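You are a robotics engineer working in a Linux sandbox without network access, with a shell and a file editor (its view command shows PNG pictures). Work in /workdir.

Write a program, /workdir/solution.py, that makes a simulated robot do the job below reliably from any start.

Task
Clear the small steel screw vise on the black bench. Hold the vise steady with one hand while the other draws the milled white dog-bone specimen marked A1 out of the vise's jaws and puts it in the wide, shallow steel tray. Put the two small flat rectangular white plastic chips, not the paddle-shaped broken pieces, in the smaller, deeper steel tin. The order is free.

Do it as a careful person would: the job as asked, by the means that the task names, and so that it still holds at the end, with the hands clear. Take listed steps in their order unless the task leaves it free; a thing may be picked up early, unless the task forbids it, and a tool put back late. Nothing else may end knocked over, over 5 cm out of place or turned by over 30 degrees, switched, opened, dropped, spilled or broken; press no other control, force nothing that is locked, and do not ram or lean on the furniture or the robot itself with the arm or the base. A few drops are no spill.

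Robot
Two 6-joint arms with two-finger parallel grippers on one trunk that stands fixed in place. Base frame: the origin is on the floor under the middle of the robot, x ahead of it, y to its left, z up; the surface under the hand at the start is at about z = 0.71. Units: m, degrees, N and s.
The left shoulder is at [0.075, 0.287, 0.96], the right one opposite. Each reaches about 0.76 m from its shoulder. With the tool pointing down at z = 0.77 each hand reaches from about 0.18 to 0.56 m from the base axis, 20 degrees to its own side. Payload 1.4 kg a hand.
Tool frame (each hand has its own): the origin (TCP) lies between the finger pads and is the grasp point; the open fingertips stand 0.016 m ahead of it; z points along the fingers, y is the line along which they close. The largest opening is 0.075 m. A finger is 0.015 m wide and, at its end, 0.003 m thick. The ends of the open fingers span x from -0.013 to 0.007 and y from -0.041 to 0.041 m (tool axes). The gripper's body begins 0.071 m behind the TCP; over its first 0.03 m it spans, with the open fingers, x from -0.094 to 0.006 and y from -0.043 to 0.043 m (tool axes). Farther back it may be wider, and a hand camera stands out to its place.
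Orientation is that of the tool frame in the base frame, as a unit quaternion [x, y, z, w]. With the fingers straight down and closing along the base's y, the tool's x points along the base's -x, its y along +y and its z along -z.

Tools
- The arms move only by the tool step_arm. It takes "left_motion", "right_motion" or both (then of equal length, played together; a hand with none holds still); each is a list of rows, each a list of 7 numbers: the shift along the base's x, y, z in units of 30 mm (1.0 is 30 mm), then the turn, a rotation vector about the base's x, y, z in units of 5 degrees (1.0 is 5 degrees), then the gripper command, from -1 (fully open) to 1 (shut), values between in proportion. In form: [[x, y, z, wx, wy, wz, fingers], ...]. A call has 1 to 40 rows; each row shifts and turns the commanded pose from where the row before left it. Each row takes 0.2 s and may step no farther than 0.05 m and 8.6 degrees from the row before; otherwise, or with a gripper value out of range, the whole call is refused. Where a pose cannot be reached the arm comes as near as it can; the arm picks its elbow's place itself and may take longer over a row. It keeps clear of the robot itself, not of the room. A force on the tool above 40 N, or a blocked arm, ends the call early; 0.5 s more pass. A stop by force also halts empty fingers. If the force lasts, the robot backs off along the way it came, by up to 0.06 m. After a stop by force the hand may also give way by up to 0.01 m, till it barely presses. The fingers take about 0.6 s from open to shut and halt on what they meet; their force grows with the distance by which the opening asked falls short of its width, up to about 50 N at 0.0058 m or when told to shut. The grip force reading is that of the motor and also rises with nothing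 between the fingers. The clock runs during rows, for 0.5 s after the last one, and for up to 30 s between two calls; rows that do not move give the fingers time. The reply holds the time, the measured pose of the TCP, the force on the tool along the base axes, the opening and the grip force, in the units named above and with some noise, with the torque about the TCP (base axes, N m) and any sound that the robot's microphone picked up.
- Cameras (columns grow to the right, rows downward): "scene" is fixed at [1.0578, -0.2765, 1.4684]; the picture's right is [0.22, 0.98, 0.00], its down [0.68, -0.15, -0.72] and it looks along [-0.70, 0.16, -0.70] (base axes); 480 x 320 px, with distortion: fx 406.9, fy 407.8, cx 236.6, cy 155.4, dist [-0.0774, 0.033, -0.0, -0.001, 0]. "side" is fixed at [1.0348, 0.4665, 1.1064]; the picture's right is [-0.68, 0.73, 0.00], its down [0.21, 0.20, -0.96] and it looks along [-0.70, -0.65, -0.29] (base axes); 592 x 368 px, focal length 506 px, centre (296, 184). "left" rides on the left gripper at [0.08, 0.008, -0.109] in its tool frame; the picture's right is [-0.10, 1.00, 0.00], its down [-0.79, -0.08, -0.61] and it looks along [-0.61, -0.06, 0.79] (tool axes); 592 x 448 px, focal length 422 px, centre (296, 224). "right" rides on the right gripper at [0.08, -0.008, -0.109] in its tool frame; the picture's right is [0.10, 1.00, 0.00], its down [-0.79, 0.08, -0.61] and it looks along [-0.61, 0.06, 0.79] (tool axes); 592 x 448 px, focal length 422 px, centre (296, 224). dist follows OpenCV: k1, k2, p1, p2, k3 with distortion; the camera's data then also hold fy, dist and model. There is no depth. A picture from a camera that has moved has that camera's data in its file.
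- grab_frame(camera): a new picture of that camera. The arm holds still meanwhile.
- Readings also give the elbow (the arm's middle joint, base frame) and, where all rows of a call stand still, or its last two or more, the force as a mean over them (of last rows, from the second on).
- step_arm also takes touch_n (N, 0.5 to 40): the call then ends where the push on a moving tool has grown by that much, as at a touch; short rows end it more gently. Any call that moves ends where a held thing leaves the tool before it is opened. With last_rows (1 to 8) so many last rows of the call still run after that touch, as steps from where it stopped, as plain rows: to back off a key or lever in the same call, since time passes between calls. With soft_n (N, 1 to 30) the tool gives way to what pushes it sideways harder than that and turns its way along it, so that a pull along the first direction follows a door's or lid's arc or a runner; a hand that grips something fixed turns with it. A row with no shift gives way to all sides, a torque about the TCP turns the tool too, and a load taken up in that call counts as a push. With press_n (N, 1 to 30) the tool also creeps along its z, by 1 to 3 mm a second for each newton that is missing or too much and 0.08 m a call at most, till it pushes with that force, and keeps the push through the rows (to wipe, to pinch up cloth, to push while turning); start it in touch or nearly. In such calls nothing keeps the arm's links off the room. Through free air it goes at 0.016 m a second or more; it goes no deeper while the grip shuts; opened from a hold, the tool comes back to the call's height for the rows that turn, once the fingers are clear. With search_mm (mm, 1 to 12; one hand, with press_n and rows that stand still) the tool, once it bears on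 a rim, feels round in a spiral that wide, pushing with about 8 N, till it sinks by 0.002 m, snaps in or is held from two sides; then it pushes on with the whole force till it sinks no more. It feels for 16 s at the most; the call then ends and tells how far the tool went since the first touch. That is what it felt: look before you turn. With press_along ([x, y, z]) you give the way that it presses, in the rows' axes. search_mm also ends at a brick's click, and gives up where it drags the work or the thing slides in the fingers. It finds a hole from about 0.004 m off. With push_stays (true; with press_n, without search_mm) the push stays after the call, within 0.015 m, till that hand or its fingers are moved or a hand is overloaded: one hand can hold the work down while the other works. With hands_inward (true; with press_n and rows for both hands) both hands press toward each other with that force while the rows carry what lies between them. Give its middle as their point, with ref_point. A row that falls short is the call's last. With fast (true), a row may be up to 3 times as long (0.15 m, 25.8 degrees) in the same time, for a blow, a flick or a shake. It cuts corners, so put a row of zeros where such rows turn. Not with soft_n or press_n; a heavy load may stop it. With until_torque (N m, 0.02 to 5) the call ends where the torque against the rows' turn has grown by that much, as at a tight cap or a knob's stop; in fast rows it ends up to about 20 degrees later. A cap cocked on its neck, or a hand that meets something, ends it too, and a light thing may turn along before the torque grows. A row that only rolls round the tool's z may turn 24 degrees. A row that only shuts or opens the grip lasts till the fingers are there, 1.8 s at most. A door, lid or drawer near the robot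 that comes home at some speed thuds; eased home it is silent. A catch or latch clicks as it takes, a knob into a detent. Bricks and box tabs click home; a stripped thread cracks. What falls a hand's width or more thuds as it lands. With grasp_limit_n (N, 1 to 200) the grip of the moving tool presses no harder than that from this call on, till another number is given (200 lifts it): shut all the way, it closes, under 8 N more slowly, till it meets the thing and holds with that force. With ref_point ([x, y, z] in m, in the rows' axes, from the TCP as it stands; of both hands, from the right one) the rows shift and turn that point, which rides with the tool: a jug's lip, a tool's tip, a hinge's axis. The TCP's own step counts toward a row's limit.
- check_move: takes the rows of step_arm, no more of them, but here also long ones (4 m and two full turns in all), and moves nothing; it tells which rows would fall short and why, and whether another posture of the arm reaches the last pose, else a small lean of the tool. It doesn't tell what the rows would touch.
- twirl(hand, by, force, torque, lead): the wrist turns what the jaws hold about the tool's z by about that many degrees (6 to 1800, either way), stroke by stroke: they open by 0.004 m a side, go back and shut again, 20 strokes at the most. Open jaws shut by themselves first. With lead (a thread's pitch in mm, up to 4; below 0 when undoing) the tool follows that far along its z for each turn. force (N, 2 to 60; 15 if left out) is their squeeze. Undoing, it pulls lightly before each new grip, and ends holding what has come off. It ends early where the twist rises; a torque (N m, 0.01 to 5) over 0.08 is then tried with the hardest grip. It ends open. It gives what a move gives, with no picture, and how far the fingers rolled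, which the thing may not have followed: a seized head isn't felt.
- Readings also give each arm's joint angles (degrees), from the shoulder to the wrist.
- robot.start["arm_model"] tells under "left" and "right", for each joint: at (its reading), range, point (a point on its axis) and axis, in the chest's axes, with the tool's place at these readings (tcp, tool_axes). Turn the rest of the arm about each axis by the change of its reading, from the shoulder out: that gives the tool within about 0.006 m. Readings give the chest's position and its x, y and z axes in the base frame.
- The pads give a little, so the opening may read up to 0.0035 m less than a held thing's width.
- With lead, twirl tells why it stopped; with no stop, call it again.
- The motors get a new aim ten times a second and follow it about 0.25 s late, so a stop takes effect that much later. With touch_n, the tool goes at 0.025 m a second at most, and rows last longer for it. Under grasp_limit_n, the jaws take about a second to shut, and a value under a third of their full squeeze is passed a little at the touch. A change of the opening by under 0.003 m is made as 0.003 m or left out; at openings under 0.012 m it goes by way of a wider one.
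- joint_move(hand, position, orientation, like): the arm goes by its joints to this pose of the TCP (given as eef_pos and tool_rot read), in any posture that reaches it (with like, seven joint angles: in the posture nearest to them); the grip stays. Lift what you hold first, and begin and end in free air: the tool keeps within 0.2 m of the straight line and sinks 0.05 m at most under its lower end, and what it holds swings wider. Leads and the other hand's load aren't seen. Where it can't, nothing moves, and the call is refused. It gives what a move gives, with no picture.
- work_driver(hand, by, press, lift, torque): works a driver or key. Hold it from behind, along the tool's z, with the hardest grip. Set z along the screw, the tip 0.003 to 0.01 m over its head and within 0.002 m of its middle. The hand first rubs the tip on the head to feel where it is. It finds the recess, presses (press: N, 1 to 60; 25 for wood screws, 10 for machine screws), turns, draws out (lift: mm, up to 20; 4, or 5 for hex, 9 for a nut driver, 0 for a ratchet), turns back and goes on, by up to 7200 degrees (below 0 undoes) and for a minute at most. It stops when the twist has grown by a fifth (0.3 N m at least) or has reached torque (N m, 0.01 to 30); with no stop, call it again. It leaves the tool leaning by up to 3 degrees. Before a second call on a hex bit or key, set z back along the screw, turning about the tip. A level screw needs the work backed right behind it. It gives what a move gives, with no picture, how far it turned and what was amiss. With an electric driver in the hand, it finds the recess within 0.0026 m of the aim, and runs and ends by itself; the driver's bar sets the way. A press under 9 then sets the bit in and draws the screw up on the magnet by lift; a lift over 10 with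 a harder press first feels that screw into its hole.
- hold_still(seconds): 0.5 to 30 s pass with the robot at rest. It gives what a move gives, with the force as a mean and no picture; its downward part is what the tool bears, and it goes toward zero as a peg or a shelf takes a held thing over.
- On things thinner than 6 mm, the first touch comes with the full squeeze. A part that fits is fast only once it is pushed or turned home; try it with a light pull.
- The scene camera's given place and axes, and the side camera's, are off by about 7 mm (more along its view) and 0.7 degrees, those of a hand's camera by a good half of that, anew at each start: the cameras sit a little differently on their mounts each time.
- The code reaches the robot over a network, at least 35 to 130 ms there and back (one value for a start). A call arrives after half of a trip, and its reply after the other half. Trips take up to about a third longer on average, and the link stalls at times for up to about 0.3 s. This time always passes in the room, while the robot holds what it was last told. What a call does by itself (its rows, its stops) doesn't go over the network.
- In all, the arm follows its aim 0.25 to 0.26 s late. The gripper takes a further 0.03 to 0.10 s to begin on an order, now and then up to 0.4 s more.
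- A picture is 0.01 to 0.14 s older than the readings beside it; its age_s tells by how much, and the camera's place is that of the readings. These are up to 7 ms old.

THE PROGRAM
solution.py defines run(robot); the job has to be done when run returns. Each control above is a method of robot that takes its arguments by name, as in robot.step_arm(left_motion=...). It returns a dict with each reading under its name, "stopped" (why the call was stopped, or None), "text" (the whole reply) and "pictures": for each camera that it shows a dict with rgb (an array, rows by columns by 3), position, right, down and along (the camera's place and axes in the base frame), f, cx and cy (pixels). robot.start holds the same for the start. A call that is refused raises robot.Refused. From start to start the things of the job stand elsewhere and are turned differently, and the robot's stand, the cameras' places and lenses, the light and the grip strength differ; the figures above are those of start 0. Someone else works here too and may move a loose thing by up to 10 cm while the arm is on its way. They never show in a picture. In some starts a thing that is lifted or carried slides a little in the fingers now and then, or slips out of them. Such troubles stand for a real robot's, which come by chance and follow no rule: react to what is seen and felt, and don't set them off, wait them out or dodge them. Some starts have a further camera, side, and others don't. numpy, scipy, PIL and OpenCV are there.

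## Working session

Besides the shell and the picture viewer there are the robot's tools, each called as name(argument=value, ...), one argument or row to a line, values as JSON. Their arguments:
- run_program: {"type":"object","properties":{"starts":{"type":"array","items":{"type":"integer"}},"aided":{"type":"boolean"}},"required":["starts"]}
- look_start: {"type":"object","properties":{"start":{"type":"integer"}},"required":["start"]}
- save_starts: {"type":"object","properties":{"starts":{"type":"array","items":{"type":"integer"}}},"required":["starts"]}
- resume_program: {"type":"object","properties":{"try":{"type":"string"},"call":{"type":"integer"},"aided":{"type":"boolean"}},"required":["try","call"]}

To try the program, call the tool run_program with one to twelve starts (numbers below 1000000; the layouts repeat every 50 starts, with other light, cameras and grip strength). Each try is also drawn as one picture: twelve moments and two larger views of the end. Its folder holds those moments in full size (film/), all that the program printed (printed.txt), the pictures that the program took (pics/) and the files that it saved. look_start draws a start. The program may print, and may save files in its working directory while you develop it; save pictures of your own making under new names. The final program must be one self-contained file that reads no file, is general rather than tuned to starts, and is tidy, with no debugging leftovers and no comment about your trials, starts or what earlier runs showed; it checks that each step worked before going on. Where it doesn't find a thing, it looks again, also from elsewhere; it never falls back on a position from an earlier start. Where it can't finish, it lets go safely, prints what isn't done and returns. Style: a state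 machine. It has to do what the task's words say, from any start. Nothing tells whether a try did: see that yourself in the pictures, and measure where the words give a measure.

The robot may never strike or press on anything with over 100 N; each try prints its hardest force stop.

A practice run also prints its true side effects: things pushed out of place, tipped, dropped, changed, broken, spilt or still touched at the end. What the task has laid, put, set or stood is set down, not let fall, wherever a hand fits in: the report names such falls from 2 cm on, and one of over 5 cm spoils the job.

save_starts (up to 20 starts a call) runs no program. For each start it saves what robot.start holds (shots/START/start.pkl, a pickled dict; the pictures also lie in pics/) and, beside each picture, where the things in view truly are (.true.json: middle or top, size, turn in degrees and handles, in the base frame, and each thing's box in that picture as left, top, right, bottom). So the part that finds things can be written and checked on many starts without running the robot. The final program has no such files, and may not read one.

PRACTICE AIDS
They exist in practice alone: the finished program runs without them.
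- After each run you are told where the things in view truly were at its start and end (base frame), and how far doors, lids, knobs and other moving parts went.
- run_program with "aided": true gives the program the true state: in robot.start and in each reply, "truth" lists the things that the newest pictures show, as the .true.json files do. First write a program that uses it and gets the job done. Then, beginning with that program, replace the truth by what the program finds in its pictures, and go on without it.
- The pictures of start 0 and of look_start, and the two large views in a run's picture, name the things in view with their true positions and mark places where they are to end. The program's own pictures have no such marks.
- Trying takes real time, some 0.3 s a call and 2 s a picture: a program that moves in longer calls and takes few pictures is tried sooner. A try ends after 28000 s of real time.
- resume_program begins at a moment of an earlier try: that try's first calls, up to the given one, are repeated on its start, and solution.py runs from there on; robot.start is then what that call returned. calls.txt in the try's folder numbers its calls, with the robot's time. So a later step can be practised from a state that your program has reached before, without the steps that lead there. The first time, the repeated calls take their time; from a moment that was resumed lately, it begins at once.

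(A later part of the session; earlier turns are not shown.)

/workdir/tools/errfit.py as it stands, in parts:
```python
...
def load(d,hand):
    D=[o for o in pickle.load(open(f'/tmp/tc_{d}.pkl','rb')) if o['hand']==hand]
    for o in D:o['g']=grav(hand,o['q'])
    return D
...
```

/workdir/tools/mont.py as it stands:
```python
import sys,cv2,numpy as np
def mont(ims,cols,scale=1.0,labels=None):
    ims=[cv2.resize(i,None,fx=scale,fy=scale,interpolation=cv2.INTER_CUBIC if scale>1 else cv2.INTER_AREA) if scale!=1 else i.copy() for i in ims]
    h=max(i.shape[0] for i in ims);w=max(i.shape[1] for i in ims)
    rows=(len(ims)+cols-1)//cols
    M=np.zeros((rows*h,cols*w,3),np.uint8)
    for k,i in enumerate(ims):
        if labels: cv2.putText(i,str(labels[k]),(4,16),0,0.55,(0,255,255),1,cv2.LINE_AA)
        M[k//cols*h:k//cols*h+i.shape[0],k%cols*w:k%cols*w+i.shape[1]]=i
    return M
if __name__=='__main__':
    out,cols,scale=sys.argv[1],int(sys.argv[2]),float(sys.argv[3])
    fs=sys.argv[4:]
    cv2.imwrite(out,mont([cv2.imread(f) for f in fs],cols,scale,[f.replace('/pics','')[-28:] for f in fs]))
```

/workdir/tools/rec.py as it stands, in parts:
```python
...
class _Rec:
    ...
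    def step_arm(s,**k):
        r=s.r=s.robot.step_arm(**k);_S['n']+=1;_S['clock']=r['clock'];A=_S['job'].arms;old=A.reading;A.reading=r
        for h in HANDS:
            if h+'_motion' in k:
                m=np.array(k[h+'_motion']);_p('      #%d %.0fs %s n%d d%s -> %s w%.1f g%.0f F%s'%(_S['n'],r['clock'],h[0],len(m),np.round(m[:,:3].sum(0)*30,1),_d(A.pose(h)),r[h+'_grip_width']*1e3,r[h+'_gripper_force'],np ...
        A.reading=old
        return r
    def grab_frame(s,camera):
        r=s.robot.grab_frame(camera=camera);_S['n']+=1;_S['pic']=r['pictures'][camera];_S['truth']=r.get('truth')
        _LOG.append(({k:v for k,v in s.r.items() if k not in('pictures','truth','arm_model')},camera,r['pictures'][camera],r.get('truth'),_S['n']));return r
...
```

```bash
cd /workdir && python3 tools/mont.py v/a.png 2 1.0 runs/024_start24/o20.jpg runs/024_start24/o21.jpg runs/024_start24/o23.jpg runs/024_start24/o28.jpg
```

```text
(no output)
```

View /workdir/v/a.png

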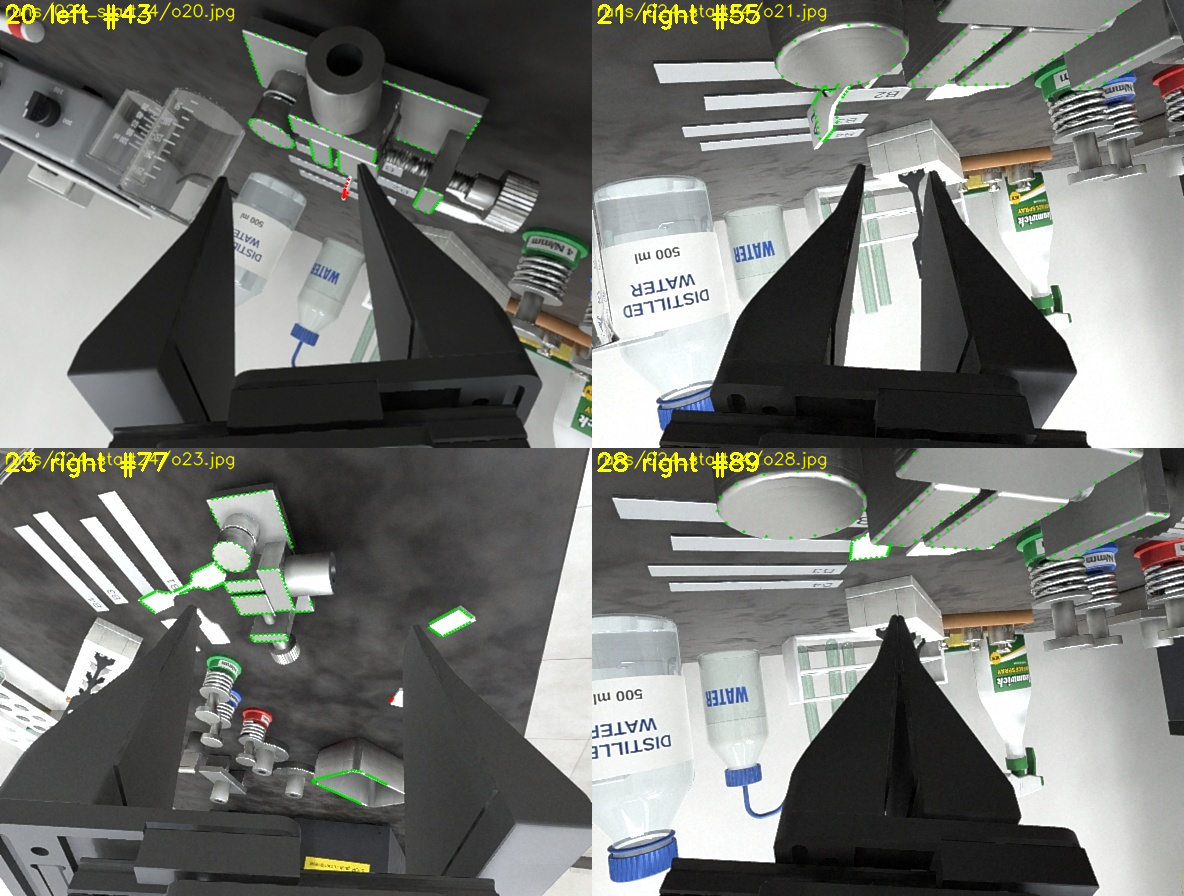

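```bash
cd /workdir && ls runs/024_start24/film runs/024_start24/pics | head -40; cat tools/crop.py | head -30; python3 - <<'E'
import cv2,pickle,numpy as np
L=pickle.load(open('runs/024_start24/log.pkl','rb'))
im=L[21][2]['rgb'][...,::-1]
c=cv2.resize(im[40:200,160:380],None,fx=5,fy=5,interpolation=cv2.INTER_CUBIC)
cv2.imwrite('v/a.png',c)
for i in (20,21,22,23):
    for t in L[i][3]:
        if 'spec' in t['name'] or 'grip' in t['name']: print(i,t['name'],np.round(t['centre'],4),t.get('yaw'),t.get('tilt'),t.get('size'))
E
```

```text
runs/024_start24/film:
00_0s.png
01_20s.png
02_56s.png
03_80s.png
04_110s.png
05_142s.png
06_216s.png
07_286s.png
08_355s.png
09_456s.png
10_638s.png
11_725s.png

runs/024_start24/pics:
000_left.json
000_left.png
000_right.json
000_right.png
000_scene.json
000_scene.png
000_side.json
000_side.png
002_left.json
002_left.png
005_right.json
005_right.png
006_scene.json
006_scene.png
009_left.json
009_left.png
011_left.json
011_left.png
014_left.json
014_left.png
016_left.json
016_left.png
017_scene.json
017_scene.png
019_left.json
# crop.py run pic x y [run pic x y ...] -> v/a.png with chip fits drawn
exec(open('/workdir/tools/dev.py').read())
A=sys.argv[1:];ims=[]
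for d,i,x,y in zip(A[::4],A[1::4],A[2::4],A[3::4]):
    w,v,wanted,L=restore(d,int(i));w.begin(v);t=np.array([float(x),float(y)])
    for n in ('tray','vise','tin'):
        if not(n in w.shapes and w.follow(v,n)):
            for fit in w.discover(v,n)[:1]:w.keep(v,n,fit)
    u=v.project(w.camera(v),np.r_[t,BENCH][None])[0];Z=4;R=45
    M=np.array([[Z,0,Z*(R-u[0])],[0,Z,Z*(R-u[1])]]);im=cv2.warpAffine(np.ascontiguousarray(v.rgb[...,::-1]),M,(2*R*Z,2*R*Z))
    P=[p for p in v.search(w.camera(v),CHIP,10) if np.hypot(*(p[:2]-t))<.02]
    for p in P[:1]:
        f=w.fit(v,'chip',CHIP,p)
        if f is None:continue
        cam=w.camera(v,f.mean);th=Thing(CHIP,on_bench(f.place));o,_=w.visible(v,th,'')
        for q,s,m in zip(v.project(cam,to_base(th.pose,o[0])),f.shown,f.matched):
            cv2.circle(im,tuple(int(a) for a in M@np.r_[q,1]),2,(0,220,0) if m else (0,0,255) if s else (255,0,0),-1)
        eye,pose=cam.p,th.pose
        shown=w.unhidden(v,to_base(pose,CHIP_FACE),w.fixtures());face=w.brightness(v,f,CHIP_FACE[shown]) if shown.any() else np.ones(1)
        cv2.putText(im,'s%.2f sh%.2f p%.2f b%.2f n%d %s'%(f.score,f.shown.mean(),np.percentile(face,3)/np.median(face),1e3*f.mean[-1]*np.linalg.norm(eye-pose.p)/v.f,w.has_neck(v,f),w.convinces(v,'chip',f,False)),(2,350),0,.5,(0,255,255),1)
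    cv2.putText(im,f'{d} {i} n{len(P)}',(2,15),0,.5,(0,255,255),1);ims.append(im)
while len(ims)%4:ims.append(0*ims[0])
cv2.imwrite('/workdir/v/a.png',np.vstack([np.hstack(ims[k:k+4]) for k in range(0,len(ims),4)]))
20 lower grip [ 0.607 -0.053  0.732] -90.0 90 [0.109, 0.045, 0.074]
20 dog-bone specimen [ 0.694 -0.051  0.721] -94.0 89 [0.002, 0.02, 0.05]
20 lower grip jaw [ 0.63  -0.038  0.739] None None None
20 lower grip clamp screw [0.629 0.027 0.74 ] None None None
20 spent specimen piece [0.715 0.025 0.711] 180.0 0 [0.02, 0.05, 0.002]
20 specimen half [ 0.744 -0.055  0.722] -94.0 89 [0.002, 0.02, 0.05]
20 spent specimen piece [0.75  0.035 0.711] 5.0 0 [0.02, 0.05, 0.002]
21 lower grip [ 0.607 -0.052  0.733] -93.0 90 [0.109, 0.045, 0.074]
21 dog-bone specimen [ 0.694 -0.051  0.721] -94.0 89 [0.002, 0.02, 0.05]
21 lower grip jaw [ 0.63  -0.039  0.739] None None None
21 specimen half [ 0.744 -0.055  0.722] -94.0 89 [0.002, 0.02, 0.05]
21 lower grip clamp screw [0.633 0.026 0.74 ] None None None
21 spent specimen piece [0.715 0.025 0.711] 180.0 0 [0.02, 0.05, 0.002]
21 spent specimen piece [0.75  0.035 0.711] 5.0 0 [0.02, 0.05, 0.002]
22 lower grip [ 0.607 -0.052  0.732] -93.0 90 [0.109, 0.045, 0.074]
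22 dog-bone specimen [ 0.69  -0.034  0.713] 6.0 90 [0.002, 0.02, 0.05]
22 lower grip jaw [ 0.631 -0.039  0.739] None None None
22 lower grip clamp screw [0.633 0.026 0.74 ] None None None
22 spent specimen piece [0.715 0.025 0.711] 180.0 0 [0.02, 0.05, 0.002]
22 specimen half [ 0.738 -0.019  0.713] -8.0 90 [0.002, 0.02, 0.05]
23 lower grip [ 0.607 -0.052  0.732] -93.0 90 [0.109, 0.045, 0.074]
23 dog-bone specimen [ 0.69  -0.034  0.713] 6.0 90 [0.002, 0.02, 0.05]
23 lower grip jaw [ 0.631 -0.039  0.739] None None None
23 lower grip clamp screw [0.633 0.026 0.74 ] None None None
23 specimen half [ 0.738 -0.019  0.713] -8.0 90 [0.002, 0.02, 0.05]
23 spent specimen piece [0.715 0.025 0.711] 180.0 0 [0.02, 0.05, 0.002]
```

View /workdir/v/a.png

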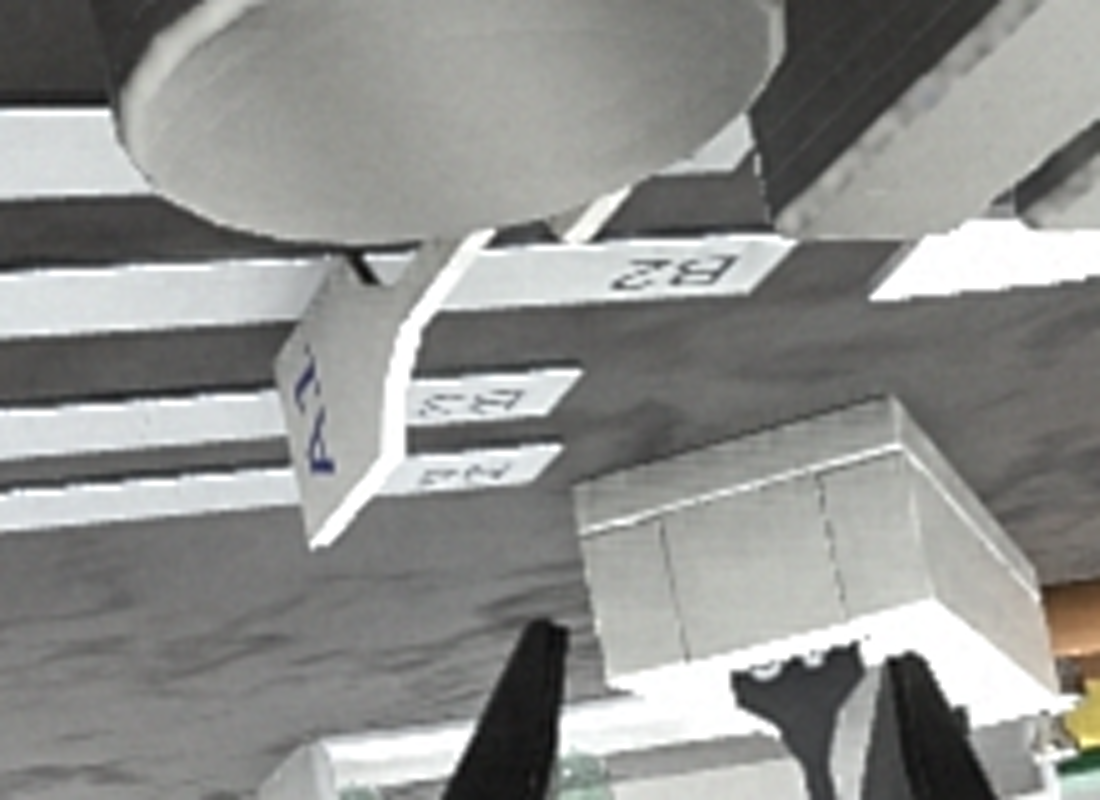

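```bash
cd /workdir && sed -n 135,193p runs/024_start24/dev.txt | cut -c1-170; sed -n 290,330p runs/024_start24/dev.txt | cut -c1-170
```

```text
      #108 213s r n2 d[-1.1 -1.9 -6.6] -> (692 -33 25.0 y18 l13 t50) w0.0 g0 F[-6. -2.  2.]  
      #109 214s r n2 d[ 1.9 -0.5 -4. ] -> (693 -33 22.6 y18 l13 t50) w0.0 g0 F[-6. -2.  1.]  
      #110 215s r n2 d[ 0.2 -1.  -4. ] -> (693 -33 20.8 y17 l13 t50) w0.0 g0 F[-3. -1.  2.]  
      #111 216s r n2 d[-0.1 -0.2 -4. ] -> (694 -33 17.3 y18 l12 t50) w0.0 g0 F[-4. -1.  2.]  
      #112 217s r n2 d[-0.5 -0.1 -4. ] -> (695 -33 17.1 y18 l12 t50) w0.0 g0 F[-7. -3.  4.]  
      #113 218s r n2 d[-1.9 -0.6 -4. ] -> (697 -32 17.0 y18 l13 t51) w0.0 g0 F[-6. -2.  3.]  
      #114 219s r n2 d[-3.6 -1.6  0.1] -> (697 -32 17.8 y18 l13 t51) w0.0 g0 F[11.  4. -2.]  
      #115 220s r n2 d[-3.6 -2.1  0.1] -> (694 -34 17.1 y18 l13 t50) w0.0 g0 F[1. 0. 2.]  
      #116 220s r n2 d[-0.7  0.4 -4. ] -> (694 -33 16.8 y18 l13 t50) w0.0 g0 F[-5. -2.  3.]  
      #117 225s r n18 d[-12.3 -73.2   0.1] -> (683 -94 13.2 y19 l13 t51) w0.0 g0 F[ 6.  4. -1.]  
STATE let_go specimen right #117
      #118 226s r n3 d[-0.1 -0.  19.9] -> (674 -103 14.5 y18 l13 t48) w0.0 g0 F[ 6.  3. -3.]  
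      #119 227s r n4 d[ 9.6  9.7 39.5] -> (678 -102 44.3 y18 l13 t49) w0.0 g0 F[ 9.  3. -4.]  
      #120 229s r n6 d[ 5.8  8.3 89.9] -> (684 -96 131.6 y19 l13 t50) w0.0 g0 F[ 4.  0. -2.]  
STATE choose specimen right #120
STATE locate specimen right #120
      #121 233s r n14 d[-44.3 -80.6  10.5] -> (640 -172 146.5 y90 l-24 t17) w74.9 g0 F[ 2.  1. -2.]  
   PIC 31 #122 right vise[612 -51 349]i7e(9 4 0) -tin chip 1[557 167 64]i4e(8 7 -0) -tray -chip 2 specimenL[723 -21 17]e(9 6 -0)  0.8s
STATE assign specimen right #122
   PLAN hold left  (576 -38 35.3 y-9 l-31 t52) s1.9/2.1/1.3 w26 o46 c79.8 sp101 2.8s
   PLAN drag right specimen (686 -41 20.5 y14 l16 t48) s1.4/1.4/1.2 w[-16. -45.] o0 c12.9 sp12 1.8s
   PLAN hold right  (615 -110 18.8 y79 l-4 t45) s1.3/1.3/1.1 w46 o66 c340.8 sp28 2.3s
   PLAN drag left specimen (671 -27 18.3 y50 l-43 t28) s2.0/2.0/1.4 w[-7. 30.] o0 c49.5 sp14 1.9s
STATE drag specimen right #122
   PLAN drag right specimen (689 -41 20.5 y15 l16 t49) s1.4/1.5/1.2 w[-18. -46.] o0 c12.8 sp11 1.8s
      #123 250s r n25 d[ 50.1 132.2 -14.2] -> (690 -45 148.4 y15 l15 t48) w0.0 g0 F[-6. -3.  0.]  
      #124 252s r n6 d[ -2.2   4.1 -77.8] -> (693 -40 75.4 y15 l16 t50) w0.0 g0 F[-3. -2.  3.]  
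      #125 253s r n3 d[-4.6 -0.9 -4.9] -> (688 -41 65.4 y15 l16 t49) w0.0 g0 F[1. 1. 1.]  
   PIC 32 #126 right vise[613 -50 349]i2e(10 5 0) -tin -chip 1 -tray -chip 2 -specimenL  0.4s
      #127 255s r n3 d[ 0.   0.  19.9] -> (682 -43 63.7 y14 l16 t47) w0.0 g0 F[-8. -2.  0.]  
      #128 256s r n4 d[ 6.1  2.  39.7] -> (689 -39 107.1 y15 l16 t49) w0.0 g0 F[ 4.  1. -2.]  
      #129 257s r n3 d[-1.4 -2.  27.8] -> (687 -41 131.0 y15 l16 t48) w0.0 g0 F[ 0. -1. -3.]  
      #130 261s r n14 d[-106.   -47.9   50.5] -> (585 -85 186.8 y69 l-28 t15) w74.5 g0 F[3. 1. 0.]  
   PIC 33 #131 right vise[613 -49 349]i2e(10 6 0) -tin -chip 1 -tray chip 2[506 48 36]i2e(9 6 0) specimenL[724 -20 17]i2e(10 7 -0)  0.3s
   PLAN drag right specimen (690 -36 20.3 y16 l17 t49) s1.2/1.3/1.2 w[-24. -61.] o0 c12.8 sp9 2.0s
      #132 268s r n22 d[106.3  52.7 -55.6] -> (688 -34 147.5 y16 l16 t50) w0.0 g0 F[-6. -2.  1.]  
      #133 270s r n6 d[  1.2  -1.7 -77. ] -> (689 -36 68.8 y16 l17 t48) w0.0 g0 F[-5. -1.  2.]  
      #134 271s r n3 d[ 0.8 -0.   1.5] -> (690 -36 65.4 y16 l18 t49) w0.0 g0 F[ 1.  0. -0.]  
      #135 272s r n2 d[ -0.3  -0.2 -14.9] -> (692 -36 60.2 y16 l18 t50) w0.0 g0 F[-7. -2.  2.]  
      #136 273s r n2 d[ -1.7   0.2 -14.9] -> (690 -36 45.9 y16 l18 t49) w0.0 g0 F[-4. -2.  2.]  
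      #137 274s r n2 d[ -0.5  -0.3 -10.1] -> (689 -36 32.6 y16 l17 t49) w0.0 g0 F[-4. -2.  1.]  
      #138 275s r n2 d[ 0.7 -0.5 -4.9] -> (689 -37 28.4 y16 l17 t49) w0.0 g0 F[-6. -3.  2.]  
      #139 276s r n2 d[ 1.1  0.5 -4. ] -> (690 -36 25.3 y16 l17 t49) w0.0 g0 F[-5. -2.  1.]  
      #140 277s r n2 d[-0.3 -0.2 -4. ] -> (690 -37 17.5 y16 l17 t49) w0.0 g0 F[-8. -3.  3.]  
      #141 278s r n2 d[-0.5  1.5 -4. ] -> (693 -35 18.0 y16 l17 t49) w0.0 g0 F[-2. -0.  2.]  
      #142 279s r n2 d[-2.9 -1.   0. ] -> (693 -35 17.5 y16 l17 t51) w0.0 g0 F[ 6.  2. -0.]  
      #143 280s r n2 d[-3.6 -1.4  0.1] -> (691 -34 16.8 y17 l18 t50) w0.0 g0 F[-6. -2.  2.]  
      #144 281s r n2 d[-1.6 -1.9 -3.9] -> (690 -36 17.0 y16 l18 t49) w0.0 g0 F[-8. -2.  3.]  
      #145 282s r n2 d[-0.6  0.2 -4. ] -> (691 -35 17.1 y16 l17 t50) w0.0 g0 F[-0.  1.  1.]  
      #146 286s r n16 d[-25.9 -61.5   0.2] -> (670 -92 14.2 y16 l17 t50) w0.0 g1 F[ 7.  2. -1.]  
STATE let_go specimen right #146
      #147 287s r n3 d[-0.1 -0.  19.8] -> (661 -97 18.0 y15 l17 t47) w0.0 g0 F[ 7.  2. -2.]  
      #148 288s r n4 d[ 8.7  5.4 39.5] -> (664 -96 51.0 y16 l17 t48) w0.0 g0 F[ 7.  2. -4.]  
      #149 290s r n6 d[ 6.1  4.3 83.2] -> (669 -93 132.3 y16 l17 t49) w0.0 g0 F[11.  2. -3.]  
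STATE choose specimen right #149
STATE locate specimen right #149
STATE assign specimen right #149
   PLAN grip left chip 1 (557 167 16.0 y-115 l0 t-2) s1.7/1.8/1.2 w18 o38 c0.3 sp28 0.3s
   PLAN grip left chip 2 (505 47 16.2 y36 l0 t13) s1.6/1.6/1.1 w18 o38 c0.2 sp28 0.6s
      #224 409s l n19 d[-453.9  214.4   81.5] -> (172 522 224.5 y90 l-1 t0) w29.6 g0 F[2. 3. 1.]  
      #225 415s r n28 d[453.1 341.4 -91.1] -> (625 -166 143.6 y87 l-23 t17) w74.9 g0 F[-5. -1.  1.]  
   PIC 38 #226 right vise[603 -51 336]i8e(7 8 0) -tin -tray specimenL[721 -17 19]e(7 10 0)  1.0s
STATE assign chip 1 left #226
   PLAN hold left  (571 -31 35.5 y-25 l-25 t53) s2.7/2.6/1.3 w26 o46 c79.5 sp97 2.6s
   PLAN drag right specimen (678 -42 19.2 y9 l32 t45) s1.8/1.9/1.2 w[-23. -40.] o0 c12.3 sp22 1.8s
   PLAN hold right  (609 -94 39.5 y76 l-3 t54) s1.7/1.7/1.1 w25 o44 c119.2 sp48 2.7s
   PLAN drag left specimen (667 -23 18.2 y41 l-42 t36) s2.6/2.8/1.5 w[-26.  70.] o0 c47.2 sp23 1.9s
STATE drag specimen right #226
   PLAN drag right specimen (680 -40 19.9 y9 l25 t47) s1.8/1.9/1.2 w[-22. -49.] o0 c12.0 sp21 1.9s
      #227 433s r n26 d[ 56.8 126.5 -11.8] -> (682 -42 138.6 y9 l25 t48) w0.0 g0 F[1. 0. 2.]  
      #228 434s r n6 d[ -2.8   1.1 -68.3] -> (682 -38 73.4 y9 l25 t47) w0.0 g0 F[-5. -3.  2.]  
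      #229 436s r n3 d[-2.5 -2.8 -3.4] -> (681 -39 70.2 y9 l25 t47) w0.0 g0 F[2. 1. 2.]  
   PIC 39 #230 right vise[604 -52 336]i3e(8 7 0) -tin -tray specimenL[724 -18 18]i4e(10 9 -0)  0.3s
   PLAN drag right specimen (683 -41 19.7 y9 l27 t47) s1.6/1.4/1.1 w[-30. -52.] o0 c11.2 sp18 1.8s
      #231 439s r n3 d[ 3.5 -3.   0.2] -> (681 -39 66.7 y9 l27 t46) w0.0 g0 F[-8. -2.  2.]  
      #232 440s r n2 d[  2.9  -1.9 -15. ] -> (683 -42 49.0 y9 l27 t47) w0.0 g0 F[ 3.  2. -0.]  
      #233 441s r n2 d[  0.6   0.4 -11.6] -> (681 -42 36.0 y9 l27 t46) w0.0 g0 F[-6. -1.  2.]  
      #234 442s r n2 d[ 2.9  1.2 -6.5] -> (685 -41 30.3 y9 l27 t46) w0.0 g0 F[ 3.  2. -2.]  
      #235 443s r n2 d[-1.2 -0.6 -4.2] -> (688 -41 31.9 y9 l27 t48) w0.0 g0 F[1. 1. 1.]  
      #236 444s r n2 d[-4.2 -0.4 -4.8] -> (683 -42 24.3 y9 l27 t47) w0.0 g0 F[2. 2. 1.]  
      #237 445s r n2 d[ 0.5  0.4 -4. ] -> (682 -42 18.6 y9 l27 t46) w0.0 g0 F[-11.  -3.   4.]  
      #238 446s r n2 d[ 1.6  1.  -4. ] -> (685 -41 17.7 y9 l27 t47) w0.0 g0 F[ 0. -1.  1.]  
      #239 447s r n2 d[-1.7 -0.7 -4. ] -> (685 -41 16.6 y9 l27 t47) w0.0 g0 F[3. 1. 1.]  
      #240 448s r n2 d[-1.8 -0.3 -4. ] -> (686 -41 16.3 y9 l27 t47) w0.0 g0 F[1. 0. 3.]  
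      #241 449s r n2 d[-2.5 -0.1 -4. ] -> (686 -40 16.2 y9 l27 t48) w0.0 g0 F[4. 1. 2.]  
      #242 450s r n2 d[-2.7 -1.6  0. ] -> (686 -40 16.0 y9 l27 t47) w0.0 g0 F[-1. -0.  3.]  
      #243 451s r n2 d[-2.5 -1.4 -3.9] -> (686 -41 15.8 y9 l27 t48) w0.0 g0 F[-3. -1.  1.]  
      #244 452s r n2 d[-2.4 -0.4 -3.9] -> (685 -40 15.3 y9 l27 t47) w0.0 g0 F[-4. -1.  5.]  
      #245 456s r n15 d[-32.  -52.4   0.3] -> (660 -88 12.5 y9 l27 t48) w0.0 g0 F[ 4.  2. -0.]  
STATE let_go specimen right #245
      #246 457s r n3 d[-0.1 -0.  19.8] -> (648 -94 13.8 y8 l26 t45) w0.0 g0 F[ 6.  2. -2.]  
      #247 458s r n4 d[12.2  6.2 39.5] -> (646 -94 35.4 y8 l26 t44) w0.0 g0 F[ 2.  1. -4.]  
      #248 460s r n7 d[13.9  6.4 98.5] -> (662 -89 134.8 y9 l26 t48) w0.0 g0 F[ 4.  0. -2.]  
STATE choose specimen right #248
STATE locate specimen right #248
      #249 464s r n16 d[-40.  -70.6  11.1] -> (624 -157 152.3 y85 l-20 t20) w74.9 g0 F[-4. -2. -1.]  
   PIC 40 #250 right vise[595 -51 327]i9e(6 10 0) tin[623 332 125]i3e(5 9 1) -tray specimenL[720 -16 18]e(6 11 1)  0.8s
STATE assign specimen right #250
   PLAN hold left  (566 -27 35.6 y-34 l-20 t53) s2.2/2.2/1.3 w26 o46 c79.8 sp95 2.8s
   PLAN drag right specimen (680 -39 20.1 y9 l21 t48) s1.5/1.5/1.2 w[-39. -63.] o0 c9.5 sp22 1.9s
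```

```bash
cd /workdir && cat src/b_shapes.py src/d_world.py
```

```text
# --------------------------------------------------------------------------------- the things
# Shapes are written in millimetres, in the thing's own frame, with the origin on the bench.

def rectangle(x0, x1, y0, y1, z):
    return np.array([(x0, y0, z), (x1, y0, z), (x1, y1, z), (x0, y1, z)], float)


def rounded(length, width, radius, z, middle=(0, 0)):
    corners = []
    for quarter, (sx, sy) in enumerate([(1, 1), (-1, 1), (-1, -1), (1, -1)]):
        centre = [middle[0] + sx * (length / 2 - radius), middle[1] + sy * (width / 2 - radius), z]
        corners += list(centre + radius * heading(np.pi / 2 * (quarter + np.linspace(0, 1, 5))))
    return np.array(corners)


def sides(corners, leave_out=()):
    """The sides of a level, anticlockwise outline as (start, end, outward)."""
    return [(a, b, unit(np.cross(b - a, UP)))
            for i, (a, b) in enumerate(zip(corners, np.roll(corners, -1, 0)))
            if i not in leave_out and np.linalg.norm(b - a) > 1]


class Shape:
    """Samples along the outline of a thing's bright faces, and boxes that cover its body."""

    def __init__(self, outline, boxes, spacing, period=np.pi, upright=False, margins=0):
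        samples = []
        for number, (start, end, outward) in enumerate(outline):
            count = max(1, round(np.linalg.norm(end - start) / spacing))
            for share in 0.5 + 0.9 * ((np.arange(count) + 0.5) / count - 0.5):
                samples.append([*(start + share * (end - start)) / 1000, *unit(end - start),
                                *outward, number])
        self.points, self.along, self.outward, side = np.split(np.array(samples), [3, 6, 9], 1)
        self.side = side[:, 0].astype(int)
        bounds = np.array(boxes, float).reshape(-1, 3, 2) / 1000
        self.box_middle, self.box_half = bounds.mean(2), np.diff(bounds)[..., 0] / 2
        self.radius = np.linalg.norm(self.points[:, :2], axis=1).max()
        self.period, self.upright, self.margins = period, upright, np.array(margins) / 1000


def container(length, width, radius, height, spacing):
    x, y = length / 2, width / 2
    walls = [(-x, x, y - 7, y), (-x, x, -y, 7 - y), (x - 7, x, -y, y), (-x, 7 - x, -y, y)]
    return Shape(sides(rounded(length, width, radius, height)),
                 [(*wall, 0, height) for wall in walls], spacing)


def dog_bone(middle_height=None):
    """The specimen lying flat or, with the height of its middle given, standing on edge."""
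    half = [(10, 2.2), (14.5, 3.1), (19, 5.6), (22.5, 10), (50, 10)]
    half = [(-x, y) for x, y in half[::-1]] + half
    corners = np.array([(x, -y, 0) for x, y in half] + [(-x, y, 0) for x, y in half], float)
    if middle_height is None:
        return Shape(sides(corners + 3 * UP), [(-50, 50, -10, 10, 0, 3)], 3.5)
    outline = []
    for start, end, (x, y, _) in sides(corners):
        # Seen from +y, the upper outline is that of the far face and the lower that of the near.
        ends = [np.array([a, -np.sign(y), middle_height + b]) for a, b, _ in (start, end)]
        outline.append((*ends, np.array([x, -y, y])))
    return Shape(outline, [(-50, 50, -1, 1, middle_height - 10, middle_height + 10)], 3.5,
                 upright=True)


VISE = Shape(
    sides(rectangle(-8.8, 37, -53.8, 54.7, 14.7))                    # base plate
    + sides(rectangle(-6.7, 8.6, -16.8, 22.7, 42.7), [1])            # block
    + sides(rectangle(9, 36.9, -8.6, 1.5, 42.7), [3])                # fixed jaw
    + sides(rectangle(9, 36.9, 5.6, 24.7, 42.7), [3])                # moving jaw
    + sides(rectangle(7.2, 36.9, 46.2, 54.8, 44.7))                  # screw bracket
    + sides(rounded(24.8, 24.8, 12.4, 43.6, (21.2, -30))),           # post
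    [(-8.8, 37, -54, 54.7, 0, 14.7), (-6.7, 9, -17, 23, 14, 42.7), (9, 37, -9, 24.7, 14, 42.7),
     (7.2, 37, 46.2, 54.8, 14, 44.7), (-37, -7, -10.5, 15.5, 17, 43), (10, 32.5, -41, -19, 14, 43.6),
     (18, 26, 24, 64, 26, 34), (16, 28, 64, 72, 24, 36), (11, 33, 72, 88, 19, 41)],
    4, period=2 * np.pi, margins=[0] * 8 + [3])                      # a touch would turn the knob
TRAY = container(200, 129, 12.7, 35, 6)
TIN = container(119.5, 89.5, 10.7, 50, 4.5)
CHIP = Shape(sides(rectangle(-15, 15, -9, 9, 4)), [(-15, 15, -9, 9, 0, 4)], 3)
CHIP_FACE = np.array([(x, y, 4) for x in range(-12, 13, 2) for y in range(-6, 7, 2)]) / 1000
STANDING, CLAMPED, LYING = dog_bone(10.8), dog_bone(30), dog_bone()
SHAPES = {"tin": [TIN], "tray": [TRAY], "vise": [VISE], "specimen": [STANDING, LYING, CLAMPED],
          "chip": [CHIP]}


def on_bench(place):
    """The pose of a thing whose place is (x, y, yaw)."""
    return Pose(place[..., :3] * [1, 1, 0] + BENCH * UP, turn(place[..., 2:3] * UP))


class Thing(namedtuple("Thing", "shape pose")):
    def local(self, points):
        return (points - self.pose.p) @ self.pose.R

    def distance(self, points):
        """Signed distance of points from the thing's body and its margins."""
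        gap = np.abs(self.local(points)[..., None, :] - self.shape.box_middle) - self.shape.box_half
        gap = np.linalg.norm(np.maximum(gap, 0), axis=-1) + np.minimum(gap.max(-1), 0)
        return (gap - self.shape.margins).min(-1)

    def hides(self, points, eye):
        """Which points the thing hides from an eye (or from each of many)."""
        start = self.local(points)[:, None] - self.shape.box_middle
        way = unit(self.local(eye)[..., None, :] - self.local(points))[..., None, :] + 1e-9
        a, b = (self.shape.box_half - start) / way, (-self.shape.box_half - start) / way
        enter, leave = np.minimum(a, b).max(-1), np.maximum(a, b).min(-1)
        return (leave > np.maximum(enter + 0.001, 0.006)).any(-1)


JOINT_SIGMA = np.array([1.5, 1.5, 1.5, 3.5, 3.5, 4.5]) * DEG
MOUNT_SIGMA = np.array([0.0023, 0.0023, 0.005] + [0.3 * DEG] * 3)
STAND_SIGMA = np.array([0.005, 0.005, 0.01] + [0.55 * DEG] * 3)
WOBBLE_SIGMA = np.array([0.0015] * 3 + [0.3 * DEG] * 3)
STEEP = 0.6


class Fit(namedtuple("Fit", "shape mean cov shown matched strain")):
    """An outline laid on a picture: the estimate, its samples' fate, and how far it strained the prior."""

    @property
    def place(self):
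        return self.mean[-4:-1]

    @property
    def score(self):
        return self.matched.sum() / self.shown.sum()


def kind_of(name):
    return name.split()[0]


def finger_outline(opening):
    """The two fingers' outline against a light ground, in the tool's frame."""
    inner = np.array([(6, -0.4, 16), (-5.5, -0.4, 16), (-18, -0.4, 2.5), (-36.5, -0.4, -25)])
    outer = np.array([(6, 1.1, 15), (6, 6.2, -13), (6, 11, -25)])
    one = Shape([(a, b, [0, into, 0]) for line, into in ((inner, 1), (outer, -1))
                 for a, b in zip(line, line[1:])], [], 3)
    parts = (one.points + [0, opening / 2, 0], one.along, one.outward)
    return [np.vstack([part, part * [1, -1, 1]]) for part in parts]


def nudged(pose, twist):
    """A pose shifted and turned along its own axes."""
    return Pose(pose.p + (pose.R @ twist[..., :3, None])[..., 0], pose.R @ turn(twist[..., 3:]))


def adjust(view, camera, outline, prior, prior_cov, reaches):
    """Fits unknowns so that outline samples fall on the picture's edges.

    camera(values) is the camera's pose in the outline's frame. The last unknown is how far (px)
    bright edges bloom outward. Returns the estimate, its covariance and which samples matched.
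    """
    mean, stiffness = prior, np.linalg.inv(prior_cov)
    probes = np.vstack([np.zeros(len(mean)), 1e-5 * np.eye(len(mean))])
    for reach in reaches:
        cameras = camera(mean + probes)
        pixels, normals = view.outline(pick(cameras, 0), *outline)
        offset, found = view.edges(pixels, normals, reach)
        J = dot(view.project(cameras, outline[0])[1:] - pixels, normals).T / 1e-5
        J[:, -1] = 1
        offset, change = offset - mean[-1], np.zeros(len(mean))
        for scale in np.maximum(reach * np.array([1.0, 0.5, 0.35]), 0.7):
            weight = found / (1 + ((offset - J @ change) / scale) ** 2) ** 2
            weight = weight / (0.7 * scale) ** 2 * min(1.0, 40 / len(offset))
            cov = np.linalg.inv(stiffness + J.T * weight @ J)
            change = cov @ (J.T @ (weight * offset) + stiffness @ (prior - mean))
        mean = mean + change
    return mean, cov, found & (np.abs(offset - J @ change) < 0.45 * reach)


class World:
    """What the pictures have told about the things, the cameras' mounts and the joints' errors."""

    def __init__(self, cameras):
        self.filter = Filter()
        self.shapes = {}
        self.chip_count = 0
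        self.last_seen = {}
        self.anchored = set()
        self.bare = np.zeros(GRID.shape[:2], np.uint8)
        for name in cameras:
            self.filter.reset(name, MOUNT_SIGMA if name in HANDS else STAND_SIGMA)
        for hand in HANDS:
            self.doubt(hand)

    def joint_error(self, hand):
        return self.filter[hand + " joints"]

    def doubt(self, hand):
        """Gives up what was learnt about an arm's joints."""
        self.filter.reset(hand + " joints", JOINT_SIGMA)
        self.anchored.discard(hand)

    def thing(self, name):
        if name not in self.shapes:
            raise Setback(f"the {kind_of(name)} is no longer where it was")
        return Thing(self.shapes[name], on_bench(self.filter[name]))

    def things(self, *but):
        return [self.thing(name) for name in self.shapes if name not in but]

    def fixtures(self, *but):
        """The things that are tall enough to hide others."""
        return self.things("specimen", *self.known("chip"), *but)

    def known(self, kind):
        return [name for name in self.shapes if kind_of(name) == kind]

    def forget(self, name):
        self.shapes.pop(name, None)
        self.filter.drop(name)

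    def unknowns(self, view):
        """Where the filter keeps what a view's camera pose depends on."""
        more = ("wobble", view.name + " joints") if view.name in HANDS else ()
        return self.filter.index(view.name, *more)

    def camera(self, view, values=None):
        if values is None:
            values = self.filter.mean[self.unknowns(view)]
        pose = view.given
        if view.name in HANDS:
            joints = view.joints[view.name]
            read = forward(view.name, joints)[0]
            true = nudged(forward(view.name, joints + values[..., 12:18])[0], values[..., 6:12])
            pose = Pose(true.p + true.R @ ((pose.p - read.p) @ read.R), true.R @ read.R.T @ pose.R)
        return nudged(pose, values[..., :6])

    def begin(self, view):
        """Prepares for a new picture: fresh wobble, and the arms are masked out."""
        self.filter.reset("wobble", WOBBLE_SIGMA)
        if view.name in HANDS:
            self.filter.loosen(view.name + " joints", 0.05 * JOINT_SIGMA)
        camera = self.camera(view)
        for hand in HANDS:
            pose = forward(hand, view.joints[hand] + self.joint_error(hand))[0]
            centres, radii = arm_spheres(hand, pose, view.openings[hand])
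            ends = np.cumsum([len(FINGER), len(FINGER), len(PALM), len(HOUSING), 3])
            parts = np.split(np.arange(len(radii)), ends)
            for part in parts[:3] if hand == view.name else parts:
                view.cover(camera, centres[part], radii[part])

    def prior(self, index, sigma, mean):
        """The estimate of some unknowns, followed by further, independent ones."""
        cov = np.diag(np.r_[np.zeros(len(index)), np.square(sigma)])
        cov[:len(index), :len(index)] = self.filter.cov[np.ix_(index, index)]
        return np.r_[self.filter.mean[index], mean], cov

    def unhidden(self, view, points, things):
        camera = self.camera(view)
        shown = view.shows(view.project(camera, points))
        for thing in things:
            shown &= ~thing.hides(points, camera.p)
        return shown

    def visible(self, view, thing, name):
        """A thing's outline as it faces the camera, and which of its samples nothing hides."""
        shape, camera = thing.shape, self.camera(view)
        facing = [1, -1 if shape.upright and thing.local(camera.p)[1] < 0 else 1, 1]
        outline = [part * facing for part in (shape.points, shape.along, shape.outward)]
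        if shape is CHIP:
            # A wall that faces the camera may be bright or dark, so its middle stands for it.
            outline[0] -= np.outer(shape.outward @ thing.local(camera.p) > 0, 0.002 * UP)
        points = to_base(thing.pose, outline[0])
        return outline, self.unhidden(view, points, [thing] * (shape is VISE) + self.fixtures(name))

    def fit(self, view, name, shape, place):
        """Fits a shape's outline near a place, together with the camera's pose."""
        thing, index = Thing(shape, on_bench(place)), self.unknowns(view)
        outline, shown = self.visible(view, thing, name)
        if shown.mean() < 0.3:
            return None
        scale = view.f / np.linalg.norm(thing.pose.p - self.camera(view).p) / 1000
        bloom = max(0.4, scale * (shape is CHIP))
        prior, prior_cov = self.prior(index, [0.03, 0.03, 0.3, bloom], np.r_[place, 0.3])
        reaches = np.maximum(scale * np.array([5, 3.5, 2.5, 1.5, 1.2]) * max(1, shape.radius / 0.06), 2)
        reaches = np.r_[reaches, max(2, 1.2 * scale)]

        def camera(values):
            return seen_from(on_bench(values[..., -4:-1]), self.camera(view, values))

        mean, cov, hits = adjust(view, camera, [part[shown] for part in outline], prior, prior_cov, reaches)
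        matched = np.zeros(len(shown), bool)
        matched[shown] = hits
        strain = (mean - prior) @ np.linalg.solve(prior_cov, mean - prior)
        return Fit(shape, mean, cov, shown, matched, strain)

    def keep(self, view, name, fit):
        """Takes a fit into the estimate."""
        self.filter.reset("sighting", [0.03, 0.03, 0.3], fit.place)
        index = np.r_[self.unknowns(view), self.filter.index("sighting")]
        self.filter.accept(index, fit.mean[:-1], fit.cov[:-1, :-1])
        self.filter.replace(name, "sighting", fit.shape.period, [0.001, 0.001, 0.0006 / fit.shape.radius])
        self.shapes[name] = fit.shape
        self.last_seen[kind_of(name)] = fit.place

    def calibrate(self, view):
        """Finds how a hand's camera sits on its mount from the outline of the fingers."""
        mount = seen_from(forward(view.name, view.joints[view.name])[0], view.given)
        index = self.filter.index(view.name)
        prior, prior_cov = self.prior(index, [0.2], [0.0])
        outline = finger_outline(view.openings[view.name])
        fits = [adjust(view, lambda values: nudged(mount, values[..., :6]), outline, prior, prior_cov,
                       np.r_[first, 10, 7, 5, 3, 3]) for first in ([30, 20, 14], [20, 14], [])]
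        mean, cov, matched = max(fits, key=lambda fit: fit[2].sum())
        if matched.reshape(2, -1).mean(1).min() < 0.6:
            return False
        self.filter.accept(index, mean[:6], cov[:6, :6] + 0.01 * prior_cov[:6, :6])
        return True

    def brightness(self, view, fit, points):
        """The picture's brightness at points of a fitted thing's frame."""
        return view.brightness(view.project(self.camera(view, fit.mean), to_base(on_bench(fit.place), points)))

    def has_neck(self, view, fit):
        """Whether a narrow, bright neck leads on from a rectangle's end, as on a broken piece."""
        white = np.median(self.brightness(view, fit, CHIP_FACE))
        for end in (-1, 1):
            points = np.array([(end * x, y, 2) for x in (22, 26, 30) for y in (-8, -3, -1.5, 0, 1.5, 3, 8)])
            bright = (self.brightness(view, fit, points / 1000) > 0.6 * white).reshape(3, -1)
            if bright[:, 1:-1].any(1).all() and bright[:, [0, -1]].mean() < 0.4:
                return True
        return False

    def is_chip(self, view, fit):
        """A chip is a blank, bright rectangle of the right size with dark bench along every side."""
        eye, pose = self.camera(view, fit.mean).p, on_bench(fit.place)
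        shown = self.unhidden(view, to_base(pose, CHIP_FACE), self.fixtures())
        if shown.mean() < 0.7 or not self.unhidden(view, to_base(pose, CHIP_FACE * [2.5, 1.5, 1]), []).all():
            return False
        face = self.brightness(view, fit, CHIP_FACE[shown])
        facing = CHIP.outward @ pose.R.T @ (eye - pose.p) > 0
        around = CHIP.points + 0.003 * CHIP.outward - 0.004 * facing[:, None] * UP
        dark = self.brightness(view, fit, around) < 0.6 * np.median(face)
        shown = self.unhidden(view, to_base(pose, around), self.fixtures())
        bloom = fit.mean[-1] * np.linalg.norm(eye - pose.p) / view.f
        return (all(dark[CHIP.side == side].mean() > 0.3 and (dark | ~shown)[CHIP.side == side].mean() > 0.7
                    for side in range(4))
                and dark.mean() > 0.6 and dark[shown].mean() > 0.88
                and np.percentile(face, 3) > 0.6 * np.median(face) and -0.0007 < bloom < 0.0012)

    def is_specimen(self, view, fit):
        """Both tabs and an unbroken neck must show; a standing one must be seen from the side."""
        thing = Thing(fit.shape, on_bench(fit.place))
        part = np.digitize(fit.shape.points[:, 0], [-0.0225, 0.0225])
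        if min(fit.matched[part == i].mean() for i in range(3)) < (0.3 if fit.shape.upright else 0.45):
            return False
        if fit.shape is CLAMPED and not ("vise" in self.shapes and self.thing("vise").distance(
                to_base(thing.pose, CLAMPED.points)).min() < 0.002):
            return False
        if fit.shape.upright:
            return abs(unit(thing.local(self.camera(view).p))[1]) > 0.25
        neck = self.brightness(view, fit, np.linspace([-0.024, 0, 0.003], [0.024, 0, 0.003], 25))
        return neck.min() > 0.6 * np.median(neck)

    def convinces(self, view, name, fit, expected):
        """Whether a fit is the thing. Less is asked where the thing was expected."""
        if fit is None or fit.strain > 20 or fit.shape is CHIP and self.has_neck(view, fit):
            return False
        least = 0.58 if fit.shape.upright else 0.75 if fit.shape in (CHIP, LYING) else 0.85
        if expected:
            return fit.score > least - 0.1 and fit.matched.sum() > 15
        if view.name not in HANDS:
            return fit.score > 0.68 and fit.shown.mean() > 0.6
        if fit.score < least or fit.shown.mean() < (0.7 if fit.shape is CHIP else 0.6):
            return False
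        if unit(self.camera(view).p - on_bench(fit.place).p)[2] < STEEP - 0.05:
            return False
        if name in self.shapes and np.linalg.norm((self.filter[name] - fit.place)[:2]) > 0.15:
            return False
        if name == "specimen":
            return self.is_specimen(view, fit)
        if any(np.linalg.norm(self.filter[other][:2] - fit.place[:2]) < room
               for other, room in (("tray", 0.08), ("tin", 0.045), ("vise", 0.02))
               if other != name and other in self.shapes):
            return False
        return fit.shape is not CHIP or self.is_chip(view, fit)

    def follow(self, view, name):
        """Looks for a known thing where it is expected, then just beside that place."""
        place, fits = self.filter[name], []
        for shift in [0.0, *0.007 * heading(np.arange(6) * np.pi / 3)]:
            fit = self.fit(view, name, self.shapes[name], place + shift)
            if self.convinces(view, name, fit, True) and np.linalg.norm((fit.place - place)[:2]) < 0.012:
                fits.append(fit)
                if fit.score > 0.95:
                    break
        if fits:
            self.keep(view, name, max(fits, key=lambda fit: fit.score - 0.01 * fit.strain))
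        return bool(fits)

    def discover(self, view, kind):
        """Searches the whole picture for a kind of thing; gives the convincing fits, best first."""
        count = 10 if kind in ("chip", "specimen") else 3
        fits = [self.fit(view, kind, shape, place) for shape in SHAPES[kind]
                for place in view.search(self.camera(view), shape, count)]
        return sorted((fit for fit in fits if self.convinces(view, kind, fit, False)),
                      key=lambda fit: 0.01 * fit.strain - fit.matched.mean())

    def leads(self, view, kind):
        """Where a fixed camera's picture suggests that a thing may be."""
        self.begin(view)
        return [fit.place for fit in self.discover(view, kind)[:2]]

    def in_plain_view(self, view, name):
        thing, eye = self.thing(name), self.camera(view).p
        sight = thing.local(eye)
        return (np.linalg.norm(sight) < 0.42 and unit(sight)[2] > STEEP
                and not (thing.shape.upright and abs(unit(sight)[1]) < 0.25)
                and self.visible(view, thing, name)[1].mean() > (0.7 if name == "vise" else 0.85))

    def note_bare(self, view):
        """Notes where a picture shows the dark bench with nothing on it."""
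        camera, points = self.camera(view), GRID.reshape(-1, 3)
        pixels = view.project(camera, points)
        shown = view.shows(pixels) & (unit(camera.p - points)[:, 2] > 0.6)
        dark = view.brightness(pixels) < 0.55 * np.percentile(view.gray, 99.5)
        self.bare.flat[shown] = dark[shown]

    def room(self, points):
        """How far the bench is known to be bare all round points."""
        room = cv2.distanceTransform(np.pad(self.bare, 1), cv2.DIST_L2, 5) * GRID_STEP
        cells = np.round((points[..., :2] - WORK_AREA[0]) / GRID_STEP).astype(int) + 1
        return room[tuple(np.moveaxis(np.clip(cells, 0, np.array(room.shape) - 1), -1, 0))]

    def observe(self, view, kinds):
        """Updates the things of some kinds from a hand's picture; gives the names of those it shows."""
        self.begin(view)
        seen = set()
        for name in [kind for kind in ("vise", "tray", "tin", "specimen") if kind in kinds]:
            if name in self.shapes and self.follow(view, name):
                seen.add(name)
            else:
                for fit in self.discover(view, name)[:1]:
                    self.keep(view, name, fit)
                    seen.add(name)
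            # Only the vise's outline is rich enough to be trusted while an arm's errors are unknown.
            if not seen and view.name not in self.anchored:
                return seen
            self.anchored.add(view.name)
        for name in [name for name in self.shapes if name not in seen and kind_of(name) in kinds]:
            if self.follow(view, name):
                seen.add(name)
            elif self.in_plain_view(view, name):
                self.forget(name)
        for place in [fit.place for fit in self.discover(view, "chip")]:
            near = [name for name in self.known("chip") if np.linalg.norm((self.filter[name] - place)[:2]) < 0.017]
            self.chip_count += not near
            name = (near + [f"chip {self.chip_count}"])[0]
            fit = self.fit(view, name, CHIP, place)
            if fit and name not in seen:
                self.keep(view, name, fit)
                seen.add(name)
        self.note_bare(view)
        return seen
```

```bash
cd /workdir && sed -n 60,68p runs/024_start24/calls.txt | cut -c1-200; cp solution.py /tmp/sol_024.py; cat > solution.py <<'E'
import cv2,numpy as np
def run(robot):
    def pics(tag):
        for c in ('right','left','side'):
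            try:
                p=robot.grab_frame(camera=c)['pictures'][c]
                cv2.imwrite(f'x_{tag}_{c}.png',p['rgb'][...,::-1])
            except Exception as e: print(e)
    pics('0')
    for i,w in enumerate((0.016,0.012,0.008,0.004,0.0)):
        r=robot.step_arm(right_motion=[[0,0,0,0,0,0,1-2*w/0.075]]*3,grasp_limit_n=20)
        print(w,r['right_grip_width'],r['right_gripper_force'],r['right_eef_pos'])
        pics(str(i+1))
E
```

```text
60 118.8 s step_arm
61 119.8 s step_arm
62 120.8 s step_arm
63 121.7 s step_arm
64 123.9 s step_arm
65 125.2 s step_arm
66 126.6 s step_arm
67 128.2 s step_arm
68 130.7 s step_arm
```

resume_program(
  try="024_start24",
  call=63,
  aided=true,
)

```text
start 24: the program ran to its end; ended at 130 s after 23 calls; force stops 0; side effects: lower grip is still touched; specimen is still touched; picture: runs/025_start24/film.png
truly, at the start (base frame, m): lower grip middle [0.607, -0.053, 0.732], turned -90.0 degrees; dog-bone specimen middle [0.694, -0.051, 0.721], turned -94.0 degrees; steel sample tray middle [0.518, -0.394, 0.727], turned -52.0 degrees; plastic offcut middle [0.497, 0.042, 0.712], turned -144.0 degrees; scrap tin middle [0.618, 0.323, 0.735], turned -56.0 degrees; plastic offcut middle [0.549, 0.16, 0.712], turned -116.0 degrees; lower grip jaw middle [0.63, -0.038, 0.739], slid to 0.002 (shut 0.0, open 0.006); lower grip clamp screw middle [0.629, 0.027, 0.74], turned to 480.0 degrees (shut 0.0, open 1320.0)
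truly, at the end (base frame, m): lower grip middle [0.607, -0.052, 0.733], turned -93.0 degrees; dog-bone specimen middle [0.695, -0.045, 0.721], turned -72.0 degrees; steel sample tray middle [0.518, -0.394, 0.727], turned -52.0 degrees; plastic offcut middle [0.497, 0.042, 0.712], turned -144.0 degrees; scrap tin middle [0.618, 0.323, 0.735], turned -56.0 degrees; plastic offcut middle [0.549, 0.16, 0.712], turned -116.0 degrees; aluminium strip middle [0.72, -0.046, 0.711], turned -90.0 degrees; lower grip jaw middle [0.631, -0.039, 0.739], slid to 0.002 (shut 0.0, open 0.006); first strip end middle [0.72, -0.096, 0.711], turned to 0.0 degrees (shut 0.0, open 90.0); specimen half middle [0.742, -0.029, 0.722], turned -72.0 degrees; aluminium strip middle [0.751, -0.031, 0.711], turned -90.0 degrees; second strip end middle [0.751, -0.081, 0.711], turned to 0.0 degrees (shut 0.0, open 90.0); spent specimen piece middle [0.715, 0.025, 0.711], turned 180.0 degrees; lower grip clamp screw middle [0.633, 0.026, 0.74], turned to 480.0 degrees (shut 0.0, open 1320.0); aluminium strip middle [0.788, -0.043, 0.711], turned -90.0 degrees; spent specimen piece middle [0.75, 0.035, 0.711], turned 5.0 degrees
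truly, parts that move: lower grip jaw slides from 0 (shut) to 6 (open) mm: 2 at the start, 2 to 2 on the way, 2 at the end; lower grip clamp screw turns from 0 (shut) to 1320 (open) degrees: 480 at the start, 480 to 480 on the way, 480 at the end; green buffer plunger slides from 0 (shut) to 19 (open) mm: -0 at the start, -0 to -0 on the way, -0 at the end; first strip end turns from 0 (shut) to 90 (open) degrees: 0 at the start, 0 to 0 on the way, 0 at the end; second strip end turns from 0 (shut) to 90 (open) degrees: 0 at the start, 0 to 0 on the way, 0 at the end; blue buffer plunger slides from 0 (shut) to 19 (open) mm: -0 at the start, -0 to -0 on the way, -0 at the end; red buffer plunger slides from 0 (shut) to 19 (open) mm: -0 at the start, -0 to -0 on the way, -0 at the end; third bench drawer slides from 0 (shut) to 370 (open) mm: 0 at the start, 0 to 0 on the way, 0 at the end
0.016 0.016 0.2 [0.6855, -0.0504, 0.7251]
0.012 0.0129 0.1 [0.6857, -0.0504, 0.7251]
0.008 0.0097 0.1 [0.6854, -0.0504, 0.7246]
0.004 0.0031 0.1 [0.6857, -0.0504, 0.725]
0.0 0.0012 60.1 [0.6857, -0.0503, 0.725]
```

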